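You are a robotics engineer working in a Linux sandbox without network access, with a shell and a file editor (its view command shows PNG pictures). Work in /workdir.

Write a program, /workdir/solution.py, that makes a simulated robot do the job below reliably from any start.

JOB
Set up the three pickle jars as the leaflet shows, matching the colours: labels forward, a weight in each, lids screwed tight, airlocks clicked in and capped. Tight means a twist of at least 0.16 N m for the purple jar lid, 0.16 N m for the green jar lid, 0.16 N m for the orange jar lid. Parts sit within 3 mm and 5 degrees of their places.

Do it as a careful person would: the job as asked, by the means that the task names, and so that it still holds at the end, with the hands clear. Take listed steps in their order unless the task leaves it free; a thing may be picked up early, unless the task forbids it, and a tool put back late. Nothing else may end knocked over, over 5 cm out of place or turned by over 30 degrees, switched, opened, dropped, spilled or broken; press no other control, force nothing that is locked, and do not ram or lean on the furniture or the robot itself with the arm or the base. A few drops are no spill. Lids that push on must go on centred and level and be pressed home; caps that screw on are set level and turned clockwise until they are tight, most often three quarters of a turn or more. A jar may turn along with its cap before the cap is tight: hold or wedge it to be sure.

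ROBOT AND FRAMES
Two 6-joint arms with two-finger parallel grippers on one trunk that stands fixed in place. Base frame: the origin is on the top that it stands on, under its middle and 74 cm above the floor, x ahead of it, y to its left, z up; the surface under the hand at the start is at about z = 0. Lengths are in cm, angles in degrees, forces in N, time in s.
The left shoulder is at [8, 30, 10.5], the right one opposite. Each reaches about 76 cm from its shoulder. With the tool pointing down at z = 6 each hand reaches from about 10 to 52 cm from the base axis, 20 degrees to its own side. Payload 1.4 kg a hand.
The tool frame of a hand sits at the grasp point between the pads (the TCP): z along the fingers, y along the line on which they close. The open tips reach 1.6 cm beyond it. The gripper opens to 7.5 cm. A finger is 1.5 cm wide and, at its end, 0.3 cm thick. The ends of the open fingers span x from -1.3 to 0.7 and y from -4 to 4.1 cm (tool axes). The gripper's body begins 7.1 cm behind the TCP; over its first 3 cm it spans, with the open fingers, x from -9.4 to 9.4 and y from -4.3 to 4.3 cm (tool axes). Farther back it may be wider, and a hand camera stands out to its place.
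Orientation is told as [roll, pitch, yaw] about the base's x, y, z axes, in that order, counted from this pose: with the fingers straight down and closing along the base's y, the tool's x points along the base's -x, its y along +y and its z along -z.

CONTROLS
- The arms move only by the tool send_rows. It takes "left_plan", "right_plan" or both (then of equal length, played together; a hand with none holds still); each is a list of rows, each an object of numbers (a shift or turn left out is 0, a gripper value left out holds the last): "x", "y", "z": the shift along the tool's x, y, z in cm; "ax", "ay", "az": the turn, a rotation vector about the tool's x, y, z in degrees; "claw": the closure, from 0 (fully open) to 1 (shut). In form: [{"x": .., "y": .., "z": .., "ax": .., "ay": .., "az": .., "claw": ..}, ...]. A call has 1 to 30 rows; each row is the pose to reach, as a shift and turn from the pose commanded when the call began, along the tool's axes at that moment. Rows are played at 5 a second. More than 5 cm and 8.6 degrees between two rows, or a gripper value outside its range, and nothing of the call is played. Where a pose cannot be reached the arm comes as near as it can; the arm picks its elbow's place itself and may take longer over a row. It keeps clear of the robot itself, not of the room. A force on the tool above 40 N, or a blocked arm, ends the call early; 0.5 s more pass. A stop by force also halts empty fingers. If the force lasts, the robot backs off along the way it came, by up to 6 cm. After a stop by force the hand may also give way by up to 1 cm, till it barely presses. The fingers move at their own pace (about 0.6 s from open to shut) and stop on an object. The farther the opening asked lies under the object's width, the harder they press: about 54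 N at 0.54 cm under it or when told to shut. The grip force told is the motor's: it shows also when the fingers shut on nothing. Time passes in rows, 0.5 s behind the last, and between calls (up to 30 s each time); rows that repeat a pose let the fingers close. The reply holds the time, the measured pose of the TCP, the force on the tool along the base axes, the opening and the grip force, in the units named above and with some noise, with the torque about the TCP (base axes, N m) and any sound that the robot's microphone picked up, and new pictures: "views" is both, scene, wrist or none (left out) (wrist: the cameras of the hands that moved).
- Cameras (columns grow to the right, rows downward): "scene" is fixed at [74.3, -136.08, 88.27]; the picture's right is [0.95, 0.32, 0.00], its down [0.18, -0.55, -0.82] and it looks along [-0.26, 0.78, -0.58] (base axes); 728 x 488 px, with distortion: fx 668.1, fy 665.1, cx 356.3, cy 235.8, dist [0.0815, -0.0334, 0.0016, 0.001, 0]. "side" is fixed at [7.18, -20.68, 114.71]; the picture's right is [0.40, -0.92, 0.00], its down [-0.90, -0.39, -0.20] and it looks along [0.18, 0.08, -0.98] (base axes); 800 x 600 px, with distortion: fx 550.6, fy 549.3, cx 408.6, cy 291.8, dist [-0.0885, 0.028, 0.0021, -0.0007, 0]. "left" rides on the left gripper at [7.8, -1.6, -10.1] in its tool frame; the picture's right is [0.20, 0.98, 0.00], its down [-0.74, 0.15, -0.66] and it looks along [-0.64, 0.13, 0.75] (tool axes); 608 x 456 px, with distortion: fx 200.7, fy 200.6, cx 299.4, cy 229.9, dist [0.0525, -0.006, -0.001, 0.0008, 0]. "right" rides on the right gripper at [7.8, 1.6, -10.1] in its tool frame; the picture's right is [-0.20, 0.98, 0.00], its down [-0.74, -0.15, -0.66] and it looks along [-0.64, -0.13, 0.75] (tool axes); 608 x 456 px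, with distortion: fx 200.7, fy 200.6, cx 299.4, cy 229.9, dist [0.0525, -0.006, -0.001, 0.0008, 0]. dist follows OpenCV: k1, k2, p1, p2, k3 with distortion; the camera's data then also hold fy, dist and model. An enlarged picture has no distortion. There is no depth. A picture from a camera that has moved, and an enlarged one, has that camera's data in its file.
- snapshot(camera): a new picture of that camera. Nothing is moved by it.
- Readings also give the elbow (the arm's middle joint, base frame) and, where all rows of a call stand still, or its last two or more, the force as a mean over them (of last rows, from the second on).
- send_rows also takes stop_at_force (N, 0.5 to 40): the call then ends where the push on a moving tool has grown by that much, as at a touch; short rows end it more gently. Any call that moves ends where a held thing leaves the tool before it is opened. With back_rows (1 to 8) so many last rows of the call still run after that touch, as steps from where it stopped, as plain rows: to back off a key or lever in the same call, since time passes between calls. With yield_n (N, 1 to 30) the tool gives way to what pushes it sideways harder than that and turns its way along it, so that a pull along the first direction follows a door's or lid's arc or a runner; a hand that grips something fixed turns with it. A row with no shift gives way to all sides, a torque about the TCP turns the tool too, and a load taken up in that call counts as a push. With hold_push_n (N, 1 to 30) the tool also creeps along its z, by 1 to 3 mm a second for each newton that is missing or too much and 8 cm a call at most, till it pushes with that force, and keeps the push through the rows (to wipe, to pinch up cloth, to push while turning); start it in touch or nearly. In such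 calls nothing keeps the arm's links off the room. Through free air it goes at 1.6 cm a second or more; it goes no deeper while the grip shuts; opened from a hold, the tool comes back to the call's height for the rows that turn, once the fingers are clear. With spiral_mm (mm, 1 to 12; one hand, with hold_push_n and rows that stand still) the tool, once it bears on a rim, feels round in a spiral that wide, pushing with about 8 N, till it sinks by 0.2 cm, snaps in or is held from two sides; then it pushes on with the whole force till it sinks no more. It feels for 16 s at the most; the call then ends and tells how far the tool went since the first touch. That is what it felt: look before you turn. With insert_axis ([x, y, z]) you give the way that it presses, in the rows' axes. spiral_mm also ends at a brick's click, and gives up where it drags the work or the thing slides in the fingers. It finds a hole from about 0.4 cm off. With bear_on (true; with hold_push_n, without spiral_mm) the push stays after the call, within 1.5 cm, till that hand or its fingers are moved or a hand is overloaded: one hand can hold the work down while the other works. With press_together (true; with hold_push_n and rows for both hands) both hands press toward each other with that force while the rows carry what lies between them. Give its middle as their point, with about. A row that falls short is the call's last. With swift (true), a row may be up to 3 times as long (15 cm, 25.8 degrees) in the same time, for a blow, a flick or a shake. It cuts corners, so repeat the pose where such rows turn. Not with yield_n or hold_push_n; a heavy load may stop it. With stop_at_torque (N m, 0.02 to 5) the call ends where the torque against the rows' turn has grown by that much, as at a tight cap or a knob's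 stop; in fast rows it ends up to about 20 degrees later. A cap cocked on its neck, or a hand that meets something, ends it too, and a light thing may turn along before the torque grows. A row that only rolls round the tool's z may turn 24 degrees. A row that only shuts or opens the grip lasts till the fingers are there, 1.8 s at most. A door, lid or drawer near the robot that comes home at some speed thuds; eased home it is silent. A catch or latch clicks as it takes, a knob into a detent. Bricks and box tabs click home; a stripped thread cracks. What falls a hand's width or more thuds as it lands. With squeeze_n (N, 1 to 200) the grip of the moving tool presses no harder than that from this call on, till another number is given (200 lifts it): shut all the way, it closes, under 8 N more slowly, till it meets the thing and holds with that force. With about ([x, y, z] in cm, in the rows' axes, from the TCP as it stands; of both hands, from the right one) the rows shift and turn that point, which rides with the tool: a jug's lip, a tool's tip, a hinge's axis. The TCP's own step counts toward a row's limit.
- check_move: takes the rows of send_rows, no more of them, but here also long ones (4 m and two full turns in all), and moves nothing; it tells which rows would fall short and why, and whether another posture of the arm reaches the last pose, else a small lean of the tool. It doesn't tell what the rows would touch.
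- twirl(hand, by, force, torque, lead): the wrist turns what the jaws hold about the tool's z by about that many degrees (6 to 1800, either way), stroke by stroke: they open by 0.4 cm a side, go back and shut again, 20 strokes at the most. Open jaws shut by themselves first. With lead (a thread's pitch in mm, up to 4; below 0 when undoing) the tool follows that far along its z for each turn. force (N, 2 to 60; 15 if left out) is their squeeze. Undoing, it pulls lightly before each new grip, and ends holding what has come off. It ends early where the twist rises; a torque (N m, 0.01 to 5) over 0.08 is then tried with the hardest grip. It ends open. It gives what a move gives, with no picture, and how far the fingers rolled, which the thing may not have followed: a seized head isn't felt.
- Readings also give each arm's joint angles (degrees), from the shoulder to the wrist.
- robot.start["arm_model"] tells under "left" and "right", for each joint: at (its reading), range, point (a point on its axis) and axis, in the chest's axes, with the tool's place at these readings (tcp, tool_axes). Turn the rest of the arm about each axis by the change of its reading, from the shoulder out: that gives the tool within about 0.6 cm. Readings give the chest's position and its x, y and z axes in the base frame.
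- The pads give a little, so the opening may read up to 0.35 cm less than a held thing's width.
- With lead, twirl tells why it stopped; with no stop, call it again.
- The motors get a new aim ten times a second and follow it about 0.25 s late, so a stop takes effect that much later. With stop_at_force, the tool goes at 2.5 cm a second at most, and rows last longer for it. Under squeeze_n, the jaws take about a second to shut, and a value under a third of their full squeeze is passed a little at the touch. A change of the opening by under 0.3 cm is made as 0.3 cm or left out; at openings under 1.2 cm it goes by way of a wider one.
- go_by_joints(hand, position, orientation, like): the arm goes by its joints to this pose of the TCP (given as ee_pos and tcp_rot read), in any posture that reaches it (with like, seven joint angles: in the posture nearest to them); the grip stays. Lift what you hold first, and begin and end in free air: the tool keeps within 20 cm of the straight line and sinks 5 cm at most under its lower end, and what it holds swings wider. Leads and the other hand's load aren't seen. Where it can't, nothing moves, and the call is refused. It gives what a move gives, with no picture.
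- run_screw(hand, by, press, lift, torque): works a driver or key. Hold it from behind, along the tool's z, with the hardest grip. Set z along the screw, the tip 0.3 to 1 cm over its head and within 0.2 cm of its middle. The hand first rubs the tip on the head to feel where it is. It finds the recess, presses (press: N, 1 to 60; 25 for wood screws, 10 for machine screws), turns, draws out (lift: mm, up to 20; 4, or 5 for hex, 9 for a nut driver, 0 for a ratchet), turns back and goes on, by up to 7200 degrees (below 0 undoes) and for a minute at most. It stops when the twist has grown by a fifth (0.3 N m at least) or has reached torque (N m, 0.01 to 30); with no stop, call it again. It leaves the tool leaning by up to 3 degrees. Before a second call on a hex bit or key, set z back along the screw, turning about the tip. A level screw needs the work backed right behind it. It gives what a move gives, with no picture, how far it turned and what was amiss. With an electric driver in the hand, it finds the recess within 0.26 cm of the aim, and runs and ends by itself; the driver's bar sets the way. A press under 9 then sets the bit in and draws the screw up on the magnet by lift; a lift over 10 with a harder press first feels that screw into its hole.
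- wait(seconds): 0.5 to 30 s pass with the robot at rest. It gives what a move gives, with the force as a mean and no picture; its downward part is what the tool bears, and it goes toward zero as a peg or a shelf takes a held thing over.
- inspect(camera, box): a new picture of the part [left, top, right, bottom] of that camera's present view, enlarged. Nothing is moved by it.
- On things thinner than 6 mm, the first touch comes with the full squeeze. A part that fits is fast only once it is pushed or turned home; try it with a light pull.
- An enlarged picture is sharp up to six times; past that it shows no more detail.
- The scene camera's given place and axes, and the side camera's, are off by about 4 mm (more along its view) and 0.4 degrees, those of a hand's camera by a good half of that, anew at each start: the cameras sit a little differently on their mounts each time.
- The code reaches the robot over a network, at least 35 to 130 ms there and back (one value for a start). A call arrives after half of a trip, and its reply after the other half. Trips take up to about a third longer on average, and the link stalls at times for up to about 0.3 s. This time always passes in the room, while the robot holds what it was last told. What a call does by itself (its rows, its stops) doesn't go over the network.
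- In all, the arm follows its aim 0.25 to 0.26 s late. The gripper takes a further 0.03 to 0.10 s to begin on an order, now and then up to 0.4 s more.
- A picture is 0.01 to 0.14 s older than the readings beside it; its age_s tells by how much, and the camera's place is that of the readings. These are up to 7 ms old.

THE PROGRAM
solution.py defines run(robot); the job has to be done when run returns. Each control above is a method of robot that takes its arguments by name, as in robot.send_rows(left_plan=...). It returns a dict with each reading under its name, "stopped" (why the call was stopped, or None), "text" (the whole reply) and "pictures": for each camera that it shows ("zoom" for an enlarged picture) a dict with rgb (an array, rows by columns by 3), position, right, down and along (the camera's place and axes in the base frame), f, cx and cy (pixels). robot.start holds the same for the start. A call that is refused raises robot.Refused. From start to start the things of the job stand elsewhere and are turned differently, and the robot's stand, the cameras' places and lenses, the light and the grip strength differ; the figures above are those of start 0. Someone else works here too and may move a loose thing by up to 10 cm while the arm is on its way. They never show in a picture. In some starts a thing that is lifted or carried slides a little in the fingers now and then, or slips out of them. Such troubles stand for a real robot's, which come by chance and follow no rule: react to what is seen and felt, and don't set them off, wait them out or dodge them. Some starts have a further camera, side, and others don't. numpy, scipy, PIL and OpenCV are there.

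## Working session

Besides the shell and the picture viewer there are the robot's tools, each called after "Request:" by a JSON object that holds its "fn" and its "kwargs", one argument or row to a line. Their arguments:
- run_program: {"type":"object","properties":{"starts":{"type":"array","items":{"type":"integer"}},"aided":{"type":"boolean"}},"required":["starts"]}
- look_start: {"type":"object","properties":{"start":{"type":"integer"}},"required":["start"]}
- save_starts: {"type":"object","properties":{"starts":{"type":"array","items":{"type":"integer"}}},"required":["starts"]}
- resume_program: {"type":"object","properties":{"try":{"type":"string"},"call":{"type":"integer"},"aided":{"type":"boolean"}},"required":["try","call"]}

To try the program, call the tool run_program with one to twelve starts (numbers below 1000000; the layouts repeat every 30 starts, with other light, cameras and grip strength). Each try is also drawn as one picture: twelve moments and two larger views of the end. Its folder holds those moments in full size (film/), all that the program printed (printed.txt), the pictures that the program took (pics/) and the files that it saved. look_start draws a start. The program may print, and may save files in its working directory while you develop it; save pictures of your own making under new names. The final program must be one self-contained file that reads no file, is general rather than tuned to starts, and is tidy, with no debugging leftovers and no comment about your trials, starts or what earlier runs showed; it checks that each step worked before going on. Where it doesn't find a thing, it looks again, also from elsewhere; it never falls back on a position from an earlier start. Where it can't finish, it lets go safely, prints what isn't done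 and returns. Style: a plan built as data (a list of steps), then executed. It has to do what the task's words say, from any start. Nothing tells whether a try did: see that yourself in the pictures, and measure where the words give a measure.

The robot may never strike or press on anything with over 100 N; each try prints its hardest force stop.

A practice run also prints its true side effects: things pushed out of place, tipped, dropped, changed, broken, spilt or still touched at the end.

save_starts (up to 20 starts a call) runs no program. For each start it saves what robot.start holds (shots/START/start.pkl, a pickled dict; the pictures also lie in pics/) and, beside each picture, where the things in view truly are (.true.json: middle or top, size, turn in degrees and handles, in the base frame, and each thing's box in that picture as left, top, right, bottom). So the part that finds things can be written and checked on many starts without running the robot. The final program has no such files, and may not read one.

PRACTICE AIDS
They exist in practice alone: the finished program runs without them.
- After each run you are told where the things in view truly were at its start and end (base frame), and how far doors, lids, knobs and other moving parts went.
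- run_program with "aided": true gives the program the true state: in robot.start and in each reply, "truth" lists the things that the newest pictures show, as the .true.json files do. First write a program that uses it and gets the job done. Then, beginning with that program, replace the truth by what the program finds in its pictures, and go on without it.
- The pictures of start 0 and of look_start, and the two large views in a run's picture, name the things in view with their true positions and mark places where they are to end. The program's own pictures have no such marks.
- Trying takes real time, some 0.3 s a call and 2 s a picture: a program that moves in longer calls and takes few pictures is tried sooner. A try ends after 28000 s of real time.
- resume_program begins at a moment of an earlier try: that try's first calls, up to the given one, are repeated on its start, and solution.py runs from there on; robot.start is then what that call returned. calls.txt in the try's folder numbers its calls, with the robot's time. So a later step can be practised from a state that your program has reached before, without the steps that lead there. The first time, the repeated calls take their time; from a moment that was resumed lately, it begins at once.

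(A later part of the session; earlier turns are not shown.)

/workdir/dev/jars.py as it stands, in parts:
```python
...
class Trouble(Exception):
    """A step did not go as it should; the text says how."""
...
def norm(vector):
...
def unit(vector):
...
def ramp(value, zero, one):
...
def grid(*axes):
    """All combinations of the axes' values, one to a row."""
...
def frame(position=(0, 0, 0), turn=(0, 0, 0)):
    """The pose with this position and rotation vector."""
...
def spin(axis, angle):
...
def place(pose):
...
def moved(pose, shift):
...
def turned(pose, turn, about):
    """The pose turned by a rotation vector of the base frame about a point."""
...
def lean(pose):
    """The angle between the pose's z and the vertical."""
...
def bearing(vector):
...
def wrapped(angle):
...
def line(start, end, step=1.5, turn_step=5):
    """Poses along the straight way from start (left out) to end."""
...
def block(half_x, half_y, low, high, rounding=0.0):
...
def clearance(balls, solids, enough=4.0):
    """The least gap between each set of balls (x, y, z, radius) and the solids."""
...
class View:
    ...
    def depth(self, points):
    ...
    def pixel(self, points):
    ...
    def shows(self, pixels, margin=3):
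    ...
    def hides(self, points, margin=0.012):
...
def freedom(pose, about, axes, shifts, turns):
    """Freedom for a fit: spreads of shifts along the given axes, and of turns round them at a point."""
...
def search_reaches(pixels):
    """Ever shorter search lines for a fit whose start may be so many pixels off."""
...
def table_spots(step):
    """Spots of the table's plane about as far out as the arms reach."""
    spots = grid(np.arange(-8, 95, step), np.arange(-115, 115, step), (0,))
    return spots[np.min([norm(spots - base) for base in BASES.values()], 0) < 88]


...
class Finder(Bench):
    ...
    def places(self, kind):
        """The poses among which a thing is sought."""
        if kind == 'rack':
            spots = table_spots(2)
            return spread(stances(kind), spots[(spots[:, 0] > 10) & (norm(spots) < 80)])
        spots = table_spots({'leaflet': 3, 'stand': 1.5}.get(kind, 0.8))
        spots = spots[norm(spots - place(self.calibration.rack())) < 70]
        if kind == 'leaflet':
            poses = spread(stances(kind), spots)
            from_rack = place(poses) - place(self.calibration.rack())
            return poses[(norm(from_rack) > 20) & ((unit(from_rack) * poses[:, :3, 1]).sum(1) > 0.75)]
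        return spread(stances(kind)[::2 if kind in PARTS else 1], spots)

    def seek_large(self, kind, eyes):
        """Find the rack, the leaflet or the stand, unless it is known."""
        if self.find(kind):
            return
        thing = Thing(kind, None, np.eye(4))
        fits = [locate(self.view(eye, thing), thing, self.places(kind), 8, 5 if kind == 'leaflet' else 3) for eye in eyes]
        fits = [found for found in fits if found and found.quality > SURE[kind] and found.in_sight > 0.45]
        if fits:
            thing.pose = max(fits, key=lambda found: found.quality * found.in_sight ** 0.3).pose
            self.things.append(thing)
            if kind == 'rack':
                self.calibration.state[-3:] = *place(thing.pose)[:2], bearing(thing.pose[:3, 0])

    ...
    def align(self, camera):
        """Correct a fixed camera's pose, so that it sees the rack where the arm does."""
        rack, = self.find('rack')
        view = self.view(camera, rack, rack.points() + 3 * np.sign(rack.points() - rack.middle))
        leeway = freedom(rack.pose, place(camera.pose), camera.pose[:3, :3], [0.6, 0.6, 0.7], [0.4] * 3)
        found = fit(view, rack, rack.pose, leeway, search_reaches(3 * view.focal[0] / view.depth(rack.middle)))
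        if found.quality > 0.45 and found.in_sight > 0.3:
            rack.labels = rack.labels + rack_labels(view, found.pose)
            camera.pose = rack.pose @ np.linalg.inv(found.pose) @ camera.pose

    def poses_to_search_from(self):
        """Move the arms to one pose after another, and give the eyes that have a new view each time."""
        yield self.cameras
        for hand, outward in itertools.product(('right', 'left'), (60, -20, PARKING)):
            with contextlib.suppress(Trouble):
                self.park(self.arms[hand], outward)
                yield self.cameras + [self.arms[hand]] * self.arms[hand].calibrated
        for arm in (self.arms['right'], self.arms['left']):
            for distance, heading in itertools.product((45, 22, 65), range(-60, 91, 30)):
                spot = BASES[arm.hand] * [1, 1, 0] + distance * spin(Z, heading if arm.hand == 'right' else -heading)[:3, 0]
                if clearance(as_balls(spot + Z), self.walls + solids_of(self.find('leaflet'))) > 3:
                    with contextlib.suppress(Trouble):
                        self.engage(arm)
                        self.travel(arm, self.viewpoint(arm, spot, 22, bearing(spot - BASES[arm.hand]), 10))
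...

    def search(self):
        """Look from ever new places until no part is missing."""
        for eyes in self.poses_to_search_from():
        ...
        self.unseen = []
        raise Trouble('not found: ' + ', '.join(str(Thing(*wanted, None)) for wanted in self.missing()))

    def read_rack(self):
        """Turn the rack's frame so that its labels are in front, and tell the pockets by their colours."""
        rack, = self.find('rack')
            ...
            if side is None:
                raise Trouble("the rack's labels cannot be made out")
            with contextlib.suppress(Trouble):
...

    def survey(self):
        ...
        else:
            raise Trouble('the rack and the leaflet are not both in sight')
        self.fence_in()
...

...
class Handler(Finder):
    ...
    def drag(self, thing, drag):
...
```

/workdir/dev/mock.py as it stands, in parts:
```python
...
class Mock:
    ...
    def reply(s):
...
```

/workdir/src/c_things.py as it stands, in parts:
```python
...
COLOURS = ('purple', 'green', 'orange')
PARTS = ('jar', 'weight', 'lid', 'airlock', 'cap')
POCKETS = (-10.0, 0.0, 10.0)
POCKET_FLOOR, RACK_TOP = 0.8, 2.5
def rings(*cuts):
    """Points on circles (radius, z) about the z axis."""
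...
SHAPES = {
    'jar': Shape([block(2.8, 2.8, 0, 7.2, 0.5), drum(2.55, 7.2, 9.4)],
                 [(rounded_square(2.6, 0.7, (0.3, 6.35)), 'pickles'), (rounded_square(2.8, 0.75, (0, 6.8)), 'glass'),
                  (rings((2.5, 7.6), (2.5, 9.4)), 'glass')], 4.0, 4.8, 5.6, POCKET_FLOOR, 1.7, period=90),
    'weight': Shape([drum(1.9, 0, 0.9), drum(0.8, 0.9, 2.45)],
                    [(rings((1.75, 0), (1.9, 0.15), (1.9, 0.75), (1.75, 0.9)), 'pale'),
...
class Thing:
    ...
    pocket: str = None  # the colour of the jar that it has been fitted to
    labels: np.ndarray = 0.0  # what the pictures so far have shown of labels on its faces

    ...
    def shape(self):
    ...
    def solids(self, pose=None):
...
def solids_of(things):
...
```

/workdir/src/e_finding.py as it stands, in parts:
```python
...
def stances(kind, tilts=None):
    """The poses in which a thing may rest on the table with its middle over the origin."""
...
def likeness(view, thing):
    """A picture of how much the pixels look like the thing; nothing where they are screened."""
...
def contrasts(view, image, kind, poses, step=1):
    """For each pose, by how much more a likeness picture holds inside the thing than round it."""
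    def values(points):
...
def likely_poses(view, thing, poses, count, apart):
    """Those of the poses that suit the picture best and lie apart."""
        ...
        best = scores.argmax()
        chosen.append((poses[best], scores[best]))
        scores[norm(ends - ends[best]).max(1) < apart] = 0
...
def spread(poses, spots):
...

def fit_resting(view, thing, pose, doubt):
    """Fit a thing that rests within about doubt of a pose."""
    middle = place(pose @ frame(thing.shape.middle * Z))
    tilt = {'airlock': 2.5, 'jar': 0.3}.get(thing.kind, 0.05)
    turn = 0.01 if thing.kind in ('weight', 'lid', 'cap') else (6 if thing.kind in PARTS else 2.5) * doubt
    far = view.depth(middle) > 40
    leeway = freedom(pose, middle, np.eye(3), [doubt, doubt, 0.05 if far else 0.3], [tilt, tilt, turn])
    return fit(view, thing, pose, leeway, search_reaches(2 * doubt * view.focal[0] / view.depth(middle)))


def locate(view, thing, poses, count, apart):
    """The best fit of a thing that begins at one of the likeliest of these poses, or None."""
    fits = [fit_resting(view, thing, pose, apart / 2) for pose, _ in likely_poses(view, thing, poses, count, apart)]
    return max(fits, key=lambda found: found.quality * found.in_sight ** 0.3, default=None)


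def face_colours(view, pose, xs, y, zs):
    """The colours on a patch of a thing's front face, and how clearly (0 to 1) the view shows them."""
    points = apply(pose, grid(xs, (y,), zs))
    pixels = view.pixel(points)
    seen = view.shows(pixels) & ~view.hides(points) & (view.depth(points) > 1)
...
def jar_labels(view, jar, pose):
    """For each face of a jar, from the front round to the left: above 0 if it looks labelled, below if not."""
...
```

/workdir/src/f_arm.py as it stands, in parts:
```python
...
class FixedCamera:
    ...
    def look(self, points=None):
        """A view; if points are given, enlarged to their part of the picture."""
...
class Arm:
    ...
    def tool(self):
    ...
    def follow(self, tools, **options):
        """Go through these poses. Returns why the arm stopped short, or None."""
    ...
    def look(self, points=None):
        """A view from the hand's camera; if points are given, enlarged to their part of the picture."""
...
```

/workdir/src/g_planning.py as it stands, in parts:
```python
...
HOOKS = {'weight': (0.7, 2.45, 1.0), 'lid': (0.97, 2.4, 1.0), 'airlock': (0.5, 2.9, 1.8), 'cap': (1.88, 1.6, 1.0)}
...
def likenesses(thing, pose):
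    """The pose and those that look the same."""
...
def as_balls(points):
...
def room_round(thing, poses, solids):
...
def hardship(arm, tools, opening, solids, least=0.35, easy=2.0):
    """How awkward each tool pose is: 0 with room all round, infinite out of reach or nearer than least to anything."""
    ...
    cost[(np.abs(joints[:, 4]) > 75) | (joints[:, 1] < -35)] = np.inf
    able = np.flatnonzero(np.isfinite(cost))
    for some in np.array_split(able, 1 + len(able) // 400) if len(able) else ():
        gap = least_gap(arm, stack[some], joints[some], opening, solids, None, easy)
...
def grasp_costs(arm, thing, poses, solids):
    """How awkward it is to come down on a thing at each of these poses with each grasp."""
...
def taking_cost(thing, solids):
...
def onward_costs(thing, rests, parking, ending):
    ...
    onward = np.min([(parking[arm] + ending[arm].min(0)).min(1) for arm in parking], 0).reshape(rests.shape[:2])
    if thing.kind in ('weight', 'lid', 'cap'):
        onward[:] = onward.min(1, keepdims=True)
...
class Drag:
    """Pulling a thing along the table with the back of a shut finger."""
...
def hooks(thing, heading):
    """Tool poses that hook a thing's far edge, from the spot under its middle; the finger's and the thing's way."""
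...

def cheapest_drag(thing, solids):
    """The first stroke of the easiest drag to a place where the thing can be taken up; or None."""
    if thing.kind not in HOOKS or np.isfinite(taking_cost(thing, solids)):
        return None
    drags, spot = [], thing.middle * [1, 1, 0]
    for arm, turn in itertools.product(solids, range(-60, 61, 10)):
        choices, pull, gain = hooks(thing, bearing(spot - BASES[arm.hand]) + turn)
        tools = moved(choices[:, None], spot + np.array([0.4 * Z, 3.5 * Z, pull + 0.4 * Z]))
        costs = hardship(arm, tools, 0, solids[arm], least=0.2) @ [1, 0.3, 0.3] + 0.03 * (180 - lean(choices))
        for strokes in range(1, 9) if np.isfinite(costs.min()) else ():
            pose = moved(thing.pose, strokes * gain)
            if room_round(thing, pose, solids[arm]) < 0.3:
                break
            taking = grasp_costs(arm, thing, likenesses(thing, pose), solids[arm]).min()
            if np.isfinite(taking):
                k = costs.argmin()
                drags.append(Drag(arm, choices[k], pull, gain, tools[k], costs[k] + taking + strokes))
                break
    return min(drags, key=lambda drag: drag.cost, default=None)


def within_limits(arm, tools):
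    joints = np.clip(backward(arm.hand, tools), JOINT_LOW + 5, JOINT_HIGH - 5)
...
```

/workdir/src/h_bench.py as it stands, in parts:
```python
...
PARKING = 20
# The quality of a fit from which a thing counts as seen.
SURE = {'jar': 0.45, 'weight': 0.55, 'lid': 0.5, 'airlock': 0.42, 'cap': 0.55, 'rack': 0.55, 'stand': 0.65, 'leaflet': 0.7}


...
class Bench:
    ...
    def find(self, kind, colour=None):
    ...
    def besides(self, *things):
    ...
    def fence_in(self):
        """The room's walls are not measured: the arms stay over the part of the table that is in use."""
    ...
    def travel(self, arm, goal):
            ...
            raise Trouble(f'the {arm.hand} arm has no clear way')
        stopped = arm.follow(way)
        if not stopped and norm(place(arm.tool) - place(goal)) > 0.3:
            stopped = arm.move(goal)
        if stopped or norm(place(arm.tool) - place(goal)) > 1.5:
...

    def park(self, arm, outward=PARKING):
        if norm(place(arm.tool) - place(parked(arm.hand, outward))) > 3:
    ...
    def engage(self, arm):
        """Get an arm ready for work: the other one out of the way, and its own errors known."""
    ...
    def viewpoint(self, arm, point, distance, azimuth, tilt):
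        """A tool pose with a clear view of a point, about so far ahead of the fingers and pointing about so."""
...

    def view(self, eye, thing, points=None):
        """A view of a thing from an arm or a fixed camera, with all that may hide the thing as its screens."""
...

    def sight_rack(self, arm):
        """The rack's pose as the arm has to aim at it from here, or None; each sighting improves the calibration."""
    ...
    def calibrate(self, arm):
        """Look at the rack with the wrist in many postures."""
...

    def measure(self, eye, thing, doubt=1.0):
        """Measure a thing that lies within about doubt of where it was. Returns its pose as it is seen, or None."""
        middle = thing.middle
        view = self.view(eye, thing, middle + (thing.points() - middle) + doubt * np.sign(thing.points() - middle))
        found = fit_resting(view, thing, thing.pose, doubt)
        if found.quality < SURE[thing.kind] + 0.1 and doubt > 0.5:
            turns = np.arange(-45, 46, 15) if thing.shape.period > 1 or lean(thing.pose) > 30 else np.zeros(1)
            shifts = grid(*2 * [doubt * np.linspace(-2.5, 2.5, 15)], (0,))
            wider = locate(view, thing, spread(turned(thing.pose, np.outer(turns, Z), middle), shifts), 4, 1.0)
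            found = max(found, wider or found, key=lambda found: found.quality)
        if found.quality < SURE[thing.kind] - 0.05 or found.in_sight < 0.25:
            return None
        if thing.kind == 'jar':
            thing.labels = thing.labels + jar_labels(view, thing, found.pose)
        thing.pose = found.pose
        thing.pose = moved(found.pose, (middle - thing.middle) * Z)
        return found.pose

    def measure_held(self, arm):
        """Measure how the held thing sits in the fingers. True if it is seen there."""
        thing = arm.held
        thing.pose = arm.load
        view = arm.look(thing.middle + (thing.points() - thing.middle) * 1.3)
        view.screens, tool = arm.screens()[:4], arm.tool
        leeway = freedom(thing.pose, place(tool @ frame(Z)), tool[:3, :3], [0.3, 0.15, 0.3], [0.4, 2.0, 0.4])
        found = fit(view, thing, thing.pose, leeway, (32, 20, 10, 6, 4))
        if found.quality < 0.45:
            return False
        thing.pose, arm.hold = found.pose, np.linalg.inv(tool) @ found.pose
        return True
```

View /tmp/a.png

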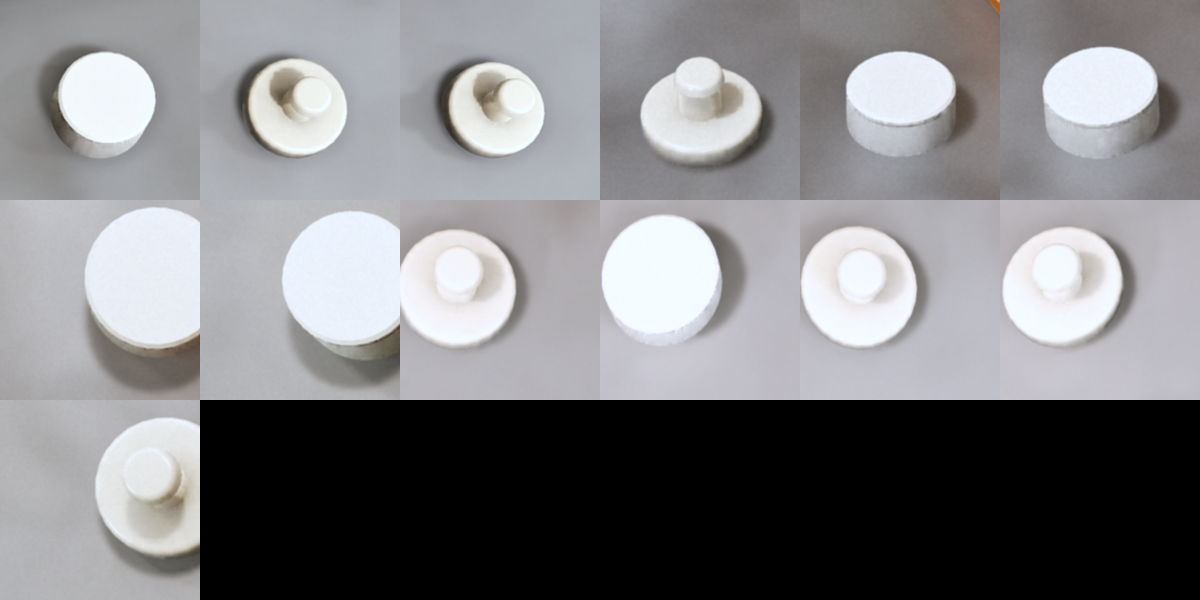

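```bash
cd /workdir && python - <<'E'
def sub(path, old, new):
    s=open(path).read(); assert old in s,(path,old); open(path,'w').write(s.replace(old,new,1))
sub('src/f_arm.py',"""'snap' in str(reply.get('heard'))""","""'snap' in reply['text'].partition('heard:')[2].partition('\\n')[0]""")

# ---- planning
sub('src/g_planning.py',"""    able = np.flatnonzero(np.isfinite(cost))
    for some in""","""    for shunned in arm.shunned:
        cost += 2 * (norm(place(stack) - place(shunned)) < 8) * ramp(norm(stack[:, :3, :3] - shunned[:3, :3]).max(1), 0.5, 0)
    able = np.flatnonzero(np.isfinite(cost))
    for some in""")
s=open('src/g_planning.py').read()
a=s.index('def cheapest_drag'); b=s.index('def within_limits')
s=s[:a]+'''def cheapest_drag(thing, solids):
    """The first stroke of the easiest drag toward a place where the thing can be taken up; or None."""
    if thing.kind not in HOOKS or np.isfinite(taking_cost(thing, solids)):
        return None
    drags, spot = [], thing.middle * [1, 1, 0]
    for arm, turn in itertools.product(solids, range(-60, 61, 10)):
        choices, pull, gain = hooks(thing, bearing(spot - BASES[arm.hand]) + turn)
        tools = moved(choices[:, None], spot + np.array([0.4 * Z, 3.5 * Z, pull + 0.4 * Z]))
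        costs = hardship(arm, tools, 0, solids[arm], least=0.2) @ [1, 0.3, 0.3] + 0.03 * (180 - lean(choices))
        if np.isfinite(costs.min()):
            poses = moved(thing.pose, np.outer(np.arange(1, 9), gain))
            free = np.minimum.accumulate(room_round(thing, poses, solids[arm])) > 0.3
            taking = [grasp_costs(arm, thing, likenesses(thing, pose), solids[arm]).min() for pose in poses[free]]
            nearer = norm(spot - BASES[arm.hand]) - norm(spot + gain - BASES[arm.hand])
            onward = np.min(taking + np.arange(len(taking)), initial=30 - 3 * nearer if free[0] and nearer > 0.5 else np.inf)
            drags.append(Drag(arm, choices[costs.argmin()], pull, gain, tools[costs.argmin()], costs.min() + onward))
    return min((drag for drag in drags if np.isfinite(drag.cost)), key=lambda drag: drag.cost, default=None)


'''+s[b:]
open('src/g_planning.py','w').write(s)

# ---- finding
s=open('src/e_finding.py').read()
a=s.index('def fit_resting'); b=s.index('def face_colours')
s=s[:a]+'''def fit_resting(view, thing, pose, doubt):
    """Fit a thing that rests within about doubt of a pose."""
    middle = place(pose @ frame(thing.shape.middle * Z))
    tilt = 2.5 if thing.kind == 'airlock' else 1.5 if thing.pocket else 0.05
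    turn = 0.01 if thing.kind in ROUND else (6 if thing.kind in PARTS else 2.5) * doubt
    far = view.depth(middle) > 40
    leeway = freedom(pose, middle, np.eye(3), [doubt, doubt, 0.05 if far else 0.3], [tilt, tilt, turn])
    return fit(view, thing, pose, leeway, search_reaches(2 * doubt * view.focal[0] / view.depth(middle)))


def best_of(fits):
    return max(filter(None, fits), key=lambda found: found.quality * found.in_sight ** 0.3, default=None)


def locate(view, thing, poses, count, apart):
    """The best fit of a thing that begins at one of the likeliest of these poses, or None."""
    return best_of(fit_resting(view, thing, pose, apart / 2) for pose in likely_poses(view, thing, poses, count, apart))


'''+s[b:]
s=s.replace("chosen.append((poses[best], scores[best]))","chosen.append(poses[best])")
open('src/e_finding.py','w').write(s)
sub('src/c_things.py',"POCKETS = (","ROUND = ('weight', 'lid', 'cap')\nPOCKETS = (")
sub('src/g_planning.py',"if thing.kind in ('weight', 'lid', 'cap'):","if thing.kind in ROUND:")

# ---- bench
s=open('src/h_bench.py').read()
a=s.index('    def measure(self')
s=s[:a]+'''    def measure(self, eye, thing, doubt=1.0):
        """Measure a thing that lies within a few times doubt of where it was. Returns its pose as it is seen, or None."""
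        middle, points = thing.middle, thing.points()
        view = self.view(eye, thing, points + 1.5 * doubt * np.sign(points - middle))
        turns = doubt * np.linspace(-36, 36, 7) if thing.shape.period > 1 or lean(thing.pose) > 30 else np.zeros(1)
        poses = spread(turned(thing.pose, np.outer(turns, Z), middle), grid(*2 * [doubt * np.linspace(-2.5, 2.5, 15)], (0,)))
        found = best_of([fit_resting(view, thing, thing.pose, doubt), locate(view, thing, poses, 3, 0.8 * doubt)])
        if found.quality < SEEN[thing.kind] or found.in_sight < 0.25:
            return None
        if thing.kind == 'jar':
            thing.labels = thing.labels + jar_labels(view, thing, found.pose)
        if not thing.pocket:
            thing.pose = found.pose
            thing.pose = moved(found.pose, (middle - thing.middle) * Z)
        return found.pose

    def measure_held(self, arm):
        """Measure how the held thing sits in the fingers. True if it is seen there."""
        arm.check_load()
        thing = arm.held
        thing.pose = arm.load
        view = arm.look(thing.points() + 0.8 * np.sign(thing.points() - thing.middle))
        view.screens, tool = arm.screens()[:4], arm.tool
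        slides = grid(np.linspace(-1.2, 1.2, 9), (0,), np.linspace(-1.2, 1.2, 9), (0,), np.linspace(-30, 30, 13), (0,))
        poses = tool @ frame(Z + slides[:, :3], slides[:, 3:]) @ frame(-Z) @ arm.hold
        fits = [fit(view, thing, pose, freedom(pose, place(tool @ frame(Z)), tool[:3, :3], [0.3, 0.15, 0.3], [0.4, 3.0, 0.4]),
                    (32, 20, 10, 6, 4)) for pose in (arm.load, *likely_poses(view, thing, poses, 3, 0.4))]
        fits[0].quality += 0.02
        found = best_of(fits)
        if found.quality < SEEN[thing.kind]:
            return False
        thing.pose, arm.hold = found.pose, np.linalg.inv(tool) @ found.pose
        return True
'''
s=s.replace("""# The quality of a fit from which a thing counts as seen.
SURE = {'jar': 0.45, 'weight': 0.55, 'lid': 0.5, 'airlock': 0.42, 'cap': 0.55, 'rack': 0.55, 'stand': 0.65, 'leaflet': 0.7}
""","""# The quality of a fit from which a thing counts as seen where it is expected.
SEEN = {'jar': 0.33, 'weight': 0.5, 'lid': 0.42, 'airlock': 0.3, 'cap': 0.45, 'rack': 0.45, 'stand': 0.55, 'leaflet': 0.6}
""")
s=s.replace("""        stopped = arm.follow(way)
        if not stopped and""","""        stopped = arm.follow(way)
        arm.check_load()
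        if not stopped and""")
s=s.replace("""    def park(self, arm""","""    def rise(self, arm):
        \"\"\"Lift the tool over all that stands near it.\"\"\"
        near = [thing.points() for thing in self.besides(arm.held) if thing.kind in PARTS and norm(thing.middle - place(arm.tool)) < 15]
        height = max([9.6] + [points[:, 2].max() for points in near]) + 3 + 5 * (arm.held is not None) - place(arm.tool)[2]
        if height > 0:
            arm.follow(within_limits(arm, line(arm.tool, moved(arm.tool, height * Z))))

    def park(self, arm""")
open('src/h_bench.py','w').write(s)
E
cat > src/i_finder.py <<'E'


# ---------------------------------------------------------------- finding the things

WANTED = [(kind, colour) for kind in ('jar', 'lid', 'airlock') for colour in COLOURS] + 3 * [('weight', None), ('cap', None)]
# The piece that tells a part from others of its colour, and how well it and the whole have to fit.
TELLING = {'jar': (0, 0.33), 'weight': (1, 0.42), 'lid': (2, 0.45), 'airlock': (2, 0.42), 'cap': (1, 0.48)}


def table_spots(step):
    """Spots of the table's plane about as far out as the arms reach."""
    spots = grid(np.arange(-4, 95, step), np.arange(-115, 115, step), (0,))
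    return spots[np.min([norm(spots - base) for base in BASES.values()], 0) < 88]


def spots_round(middle, reach, step):
    return middle * [1, 1, 0] + grid(*2 * [np.arange(-reach, reach + 0.01, step)], (0,))


class Finder(Bench):
    def __init__(self, robot):
        super().__init__(robot)
        self.cameras = [FixedCamera(robot, name) for name in ('side', 'scene') if name in robot.start['pictures']]
        self.pockets = {}  # each colour's x along the rack
        self.let_downs = []  # things that were not there when the hand came for them

    def missing(self):
        return list(collections.Counter(WANTED) - collections.Counter((thing.kind, thing.colour) for thing in self.things))

    def seat(self, kind, colour):
        return self.calibration.rack() @ frame([self.pockets[colour], 0, SHAPES[kind].seat])

    def fitted(self, kind, colour):
        return next((thing for thing in self.find(kind) if thing.pocket == colour), None)

    def on_table(self, kind, spots):
        """The poses in which a thing may lie at those of the spots that are free."""
        taken = ROBOT_SOLIDS + solids_of(self.things)
        return spread(stances(kind), spots[clearance(as_balls(spots[:, None] + Z), taken, 2.0) > 0.8])

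    def places(self, kind):
        """The poses among which a thing is sought."""
        spots, rack = table_spots({'rack': 2, 'leaflet': 3, 'stand': 1.5}.get(kind, 0.8)), place(self.calibration.rack())
        if kind == 'rack':
            return spread(stances(kind), spots[(spots[:, 0] > 10) & (norm(spots) < 80)])
        poses = self.on_table(kind, spots[norm(spots - rack) < 70])
        if kind == 'leaflet':
            return poses[(norm(place(poses) - rack) > 20) & ((unit(place(poses) - rack) * poses[:, :3, 1]).sum(1) > 0.75)]
        return poses

    def seek_large(self, kind, eyes):
        """Find the rack, the leaflet or the stand, unless it is known."""
        if self.find(kind):
            return
        thing = Thing(kind, None, np.eye(4))
        fits = [locate(self.view(eye, thing), thing, self.places(kind), 8, 5 if kind == 'leaflet' else 3) for eye in eyes]
        found = best_of(found for found in fits if found and found.quality > SEEN[kind] + 0.1 and found.in_sight > 0.45)
        if found:
            thing.pose = found.pose
            self.things.append(thing)
            if kind == 'rack':
                self.calibration.state[-3:] = *place(thing.pose)[:2], bearing(thing.pose[:3, 0])

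    def identify(self, eye, colour, spot, poses):
        """Enlarge a spot. Returns the part of this colour (None: white) that it shows at one of each kind's poses, and its merit."""
        view = self.view(eye, Thing('cap', None, frame(spot)), spot + grid((-4.5, 4.5), (-4.5, 4.5), (0, 9 if colour else 2)))
        choices = [(None, 0)]
        for kind in poses:
            thing, (piece, least) = Thing(kind, colour, frame(spot)), TELLING[kind]
            found = locate(view, thing, poses[kind], 3 if kind in ROUND else 6, 1.0)
            if found and found.in_sight > 0.45:
                thing.pose = found.pose
                thing.labels = jar_labels(view, thing, thing.pose) if kind == 'jar' else 0.0
                doubts = sum(old.kind == kind and norm(old.middle - thing.middle) < 2 for old in self.let_downs)
                choices.append((thing, (found.quality + found.by_piece[piece]) / 2 - least - 0.06 * doubts))
        return max(choices, key=lambda choice: choice[1])

    def candidates(self, eye):
        """Give the parts, with their merits, that this eye sees where one of the missing ones may be."""
        tried = []
        for kind, colour in self.missing():
            sought = Thing(kind, colour, np.eye(4))
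            if (kind, colour) not in self.missing():
                continue
            view = self.view(eye, sought)
            if colour is None:
                view.screens += [thing.points() for thing in self.find('rack') + self.find('stand')]
            for pose in likely_poses(view, sought, self.places(kind), 4 if colour else 10, 5):
                spot = place(pose @ frame(sought.shape.middle * Z)) * [1, 1, 0]
                if (kind, colour) in self.missing() and not any(old == colour and norm(at - spot) < 2.5 for old, at in tried):
                    tried.append((colour, spot))
                    yield self.identify(eye, colour, spot, {kind: self.on_table(kind, spots_round(spot, 4, 0.4))
                                                            for kind, wanted in WANTED if wanted == colour})
            for pocket in COLOURS if kind == 'airlock' else ():
                if (kind, colour) in self.missing() and not self.fitted('jar', pocket):
                    spot = place(self.seat('jar', pocket))
                    poses = spread(stances(kind, (0, 25, 50, 180)), spots_round(spot, 2.5, 0.5) + POCKET_FLOOR * Z)
                    yield self.identify(eye, colour, spot, {kind: poses})

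    def accept(self, thing):
        others = solids_of(self.besides(*self.find('rack')))
        if thing and (thing.kind, thing.colour) in self.missing() and clearance(as_balls(thing.middle), others) > 0.5:
            self.things.append(thing)

    def seek_parts(self, eyes):
        """Find those of the missing parts that these eyes see; the doubtful ones last."""
        doubtful = []
        for eye in eyes:
            for thing, merit in self.candidates(eye):
                if merit > 0.12:
                    self.accept(thing)
                else:
                    doubtful.append((thing, merit))
        for thing, _ in sorted(doubtful, key=lambda choice: -choice[1]):
            self.accept(thing)

    def eyes(self):
        return self.cameras + [arm for arm in self.arms.values() if arm.calibrated]

    def poses_to_search_from(self):
        """Move the arms to one pose after another, and give the eyes that have a new view each time."""
        yield self.eyes()
        for hand, outward in itertools.product(('right', 'left'), (60, -20, PARKING)):
            with contextlib.suppress(Trouble):
                self.rise(self.arms[hand])
                self.park(self.arms[hand], outward)
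                yield self.eyes()
        for arm in (self.arms['right'], self.arms['left']):
            for distance, heading in itertools.product((45, 22, 65), range(-60, 91, 30)):
                spot = BASES[arm.hand] * [1, 1, 0] + distance * spin(Z, heading if arm.hand == 'right' else -heading)[:3, 0]
                if clearance(as_balls(spot + Z), self.walls + solids_of(self.find('leaflet'))) > 3:
                    with contextlib.suppress(Trouble):
                        self.engage(arm)
                        self.travel(arm, self.viewpoint(arm, spot, 22, bearing(spot - BASES[arm.hand]), 10))
                        yield [arm]

    def search(self):
        """Look from ever new places until no part is missing."""
        for eyes in self.poses_to_search_from():
            self.seek_large('stand', eyes)
            self.seek_parts(eyes)
            height = max(({'jar': 9.6, 'airlock': 7.6}.get(kind, 2.5) for kind, _ in self.missing()), default=0)
            self.unseen = [block(200, 200, 0, height)] if height else []
            if not self.missing():
                return self.fence_in()
        self.unseen = []
        raise Trouble('not found: ' + ', '.join(str(Thing(*wanted, None)) for wanted in self.missing()))

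    def lose(self, thing):
        self.things.remove(thing)
        raise Trouble(f'the {thing} is no longer where it was')

    def review(self, *exempt):
        """Check with the fixed cameras that the loose things are where they were."""
        unchecked = [thing for thing in self.besides(*exempt) if thing.loose]
        for camera in self.cameras:
            view = camera.look() if unchecked else None
            for thing in unchecked[:]:
                view.screens = self.screens(thing)
                if view.shows(view.pixel(thing.points())).all() and view.hides(thing.points()).mean() < 0.1:
                    poses = spread(thing.pose[None], spots_round(0 * Z, 0.8, 0.4))
                    if contrasts(view, likeness(view, thing), thing.kind, poses).max() > 0.2:
                        unchecked.remove(thing)
                    elif all(self.measure(eye, thing) is None for eye in self.cameras):
                        self.lose(thing)

    def read_label(self, jar):
        """Turn a jar's frame so that its label is in front. Returns by how many faces it was turned."""
        def sure():
            return np.ptp(np.sort(jar.labels + np.zeros(4))[-2:]) > 0.6

        for camera in self.cameras:
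            if not sure():
                self.measure(camera, jar, 0.5)
        arm = min(self.arms.values(), key=lambda arm: norm(jar.middle - BASES[arm.hand]) + 25 * (not arm.calibrated))
        azimuths = bearing(jar.pose[:3, 1]) + 90 * np.arange(4)
        for face in np.argsort(np.abs(wrapped(azimuths - bearing(jar.middle - BASES[arm.hand])))):
            if not sure() and abs((jar.labels + np.zeros(4))[face]) < 0.7:
                with contextlib.suppress(Trouble):
                    self.engage(arm)
                    self.travel(arm, self.viewpoint(arm, jar.middle, 10, azimuths[face], 25))
                    self.measure(arm, jar)
        face = np.argmax(jar.labels + np.array([0.01, 0, 0, 0]))
        jar.pose, jar.labels = jar.pose @ spin(Z, 90 * face), np.roll(jar.labels + np.zeros(4), -face)
        return face

    def align(self, camera):
        """Correct a fixed camera's pose, so that it sees the rack where the arm does."""
        rack, = self.find('rack')
        view = self.view(camera, rack, rack.points() + 3 * np.sign(rack.points() - rack.middle))
        leeway = freedom(rack.pose, place(camera.pose), camera.pose[:3, :3], [0.6, 0.6, 0.7], [0.4] * 3)
        found = fit(view, rack, rack.pose, leeway, search_reaches(3 * view.focal[0] / view.depth(rack.middle)))
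        if found.quality > SEEN['rack'] and found.in_sight > 0.3:
            camera.pose = rack.pose @ np.linalg.inv(found.pose) @ camera.pose

    def read_rack(self):
        """Turn the rack's frame so that its labels are in front, and tell the pockets by their colours."""
        rack, = self.find('rack')
        arm = self.arms['right']
        for side in (0, 180, None):
            readings = sorted(((rack.labels[face, range(3), order].sum(), face, order)
                               for face in range(2) for order in itertools.permutations(range(3))), reverse=True)
            if readings[0][0] > readings[1][0] + 0.25:
                break
            if side is None:
                raise Trouble("the rack's labels cannot be made out")
            with contextlib.suppress(Trouble):
                self.travel(arm, self.viewpoint(arm, place(rack.pose @ spin(Z, side) @ frame([0, -4.5, 1])), 14,
                                                bearing(rack.pose[:3, 1]) + side, 30))
                self.sight_rack(arm)
        _, face, order = readings[0]
        self.calibration.state[-1] += 180 * face
        rack.pose, rack.labels = self.calibration.rack(), np.roll(rack.labels, face, 0)
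        self.pockets = {COLOURS[colour]: x for colour, x in zip(order, POCKETS)}

    def survey(self):
        """Find the rack and the leaflet, and learn the errors of the right arm and the fixed cameras."""
        self.things, self.unseen = [], [block(200, 200, 0, 9.6)]
        for outward in (None, PARKING, 50, -20):
            for arm in self.arms.values() if outward else ():
                with contextlib.suppress(Trouble):
                    self.park(arm, outward)
            self.seek_large('rack', self.cameras)
            if self.find('rack'):
                self.seek_large('leaflet', self.cameras)
                self.seek_large('leaflet', self.arms.values())
            if self.find('leaflet'):
                break
        else:
            raise Trouble('the rack and the leaflet are not both in sight')
        self.fence_in()
        self.park(self.arms['left'])
        self.calibrate(self.arms['right'])
        self.read_rack()
        self.park(self.arms['right'])
        for camera in self.cameras:
            self.align(camera)
E
python - <<'E'
p='/workdir/src/h_bench.py'; s=open(p).read()
a=s.index('    def view(self'); b=s.index('    def sight_rack')
s=s[:a]+'''    def screens(self, thing):
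        """All that may hide a thing."""
        screens = [rings((4.5, 0), (4.5, 6))] + [screen for arm in self.arms.values() for screen in arm.screens()]
        for arm in self.arms.values():
            if arm.held:
                arm.held.pose = arm.load
        for other in self.besides(thing):
            if other.kind not in ('rack', 'stand') or thing.kind == 'stand':
                screens.append(np.maximum(other.points(), [-np.inf, -np.inf, RACK_TOP]) if other.pocket else other.points())
        return screens

    def view(self, eye, thing, points=None):
        """A view of a thing from an arm or a fixed camera; if points are given, enlarged to their part of the picture."""
        view = eye.look(points)
        view.screens = self.screens(thing)
        return view

'''+s[b:]
open(p,'w').write(s)
E
```

```text
(no output)
```

```bash
cd /workdir; ls src dev; wc -l src/*
```

```text
dev:
__pycache__
aided.py
big.pkl
build.sh
common.py
dbg.py
dims.py
exp.py
harness.py
jars.py
kin.py
lg.sh
mock.py
mockjob.py
mont.py
prop.py
racks.pkl
refit.py
survey_dev.py
vis.py

src:
a_geometry.py
b_robot.py
c_things.py
d_vision.py
e_finding.py
f_arm.py
g_planning.py
h_bench.py
i_finder.py
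j_handling.py
k_job.py
  167 src/a_geometry.py
  109 src/b_robot.py
  103 src/c_things.py
  272 src/d_vision.py
  135 src/e_finding.py
  179 src/f_arm.py
  270 src/g_planning.py
  176 src/h_bench.py
  237 src/i_finder.py
  144 src/j_handling.py
  119 src/k_job.py
 1911 total
```

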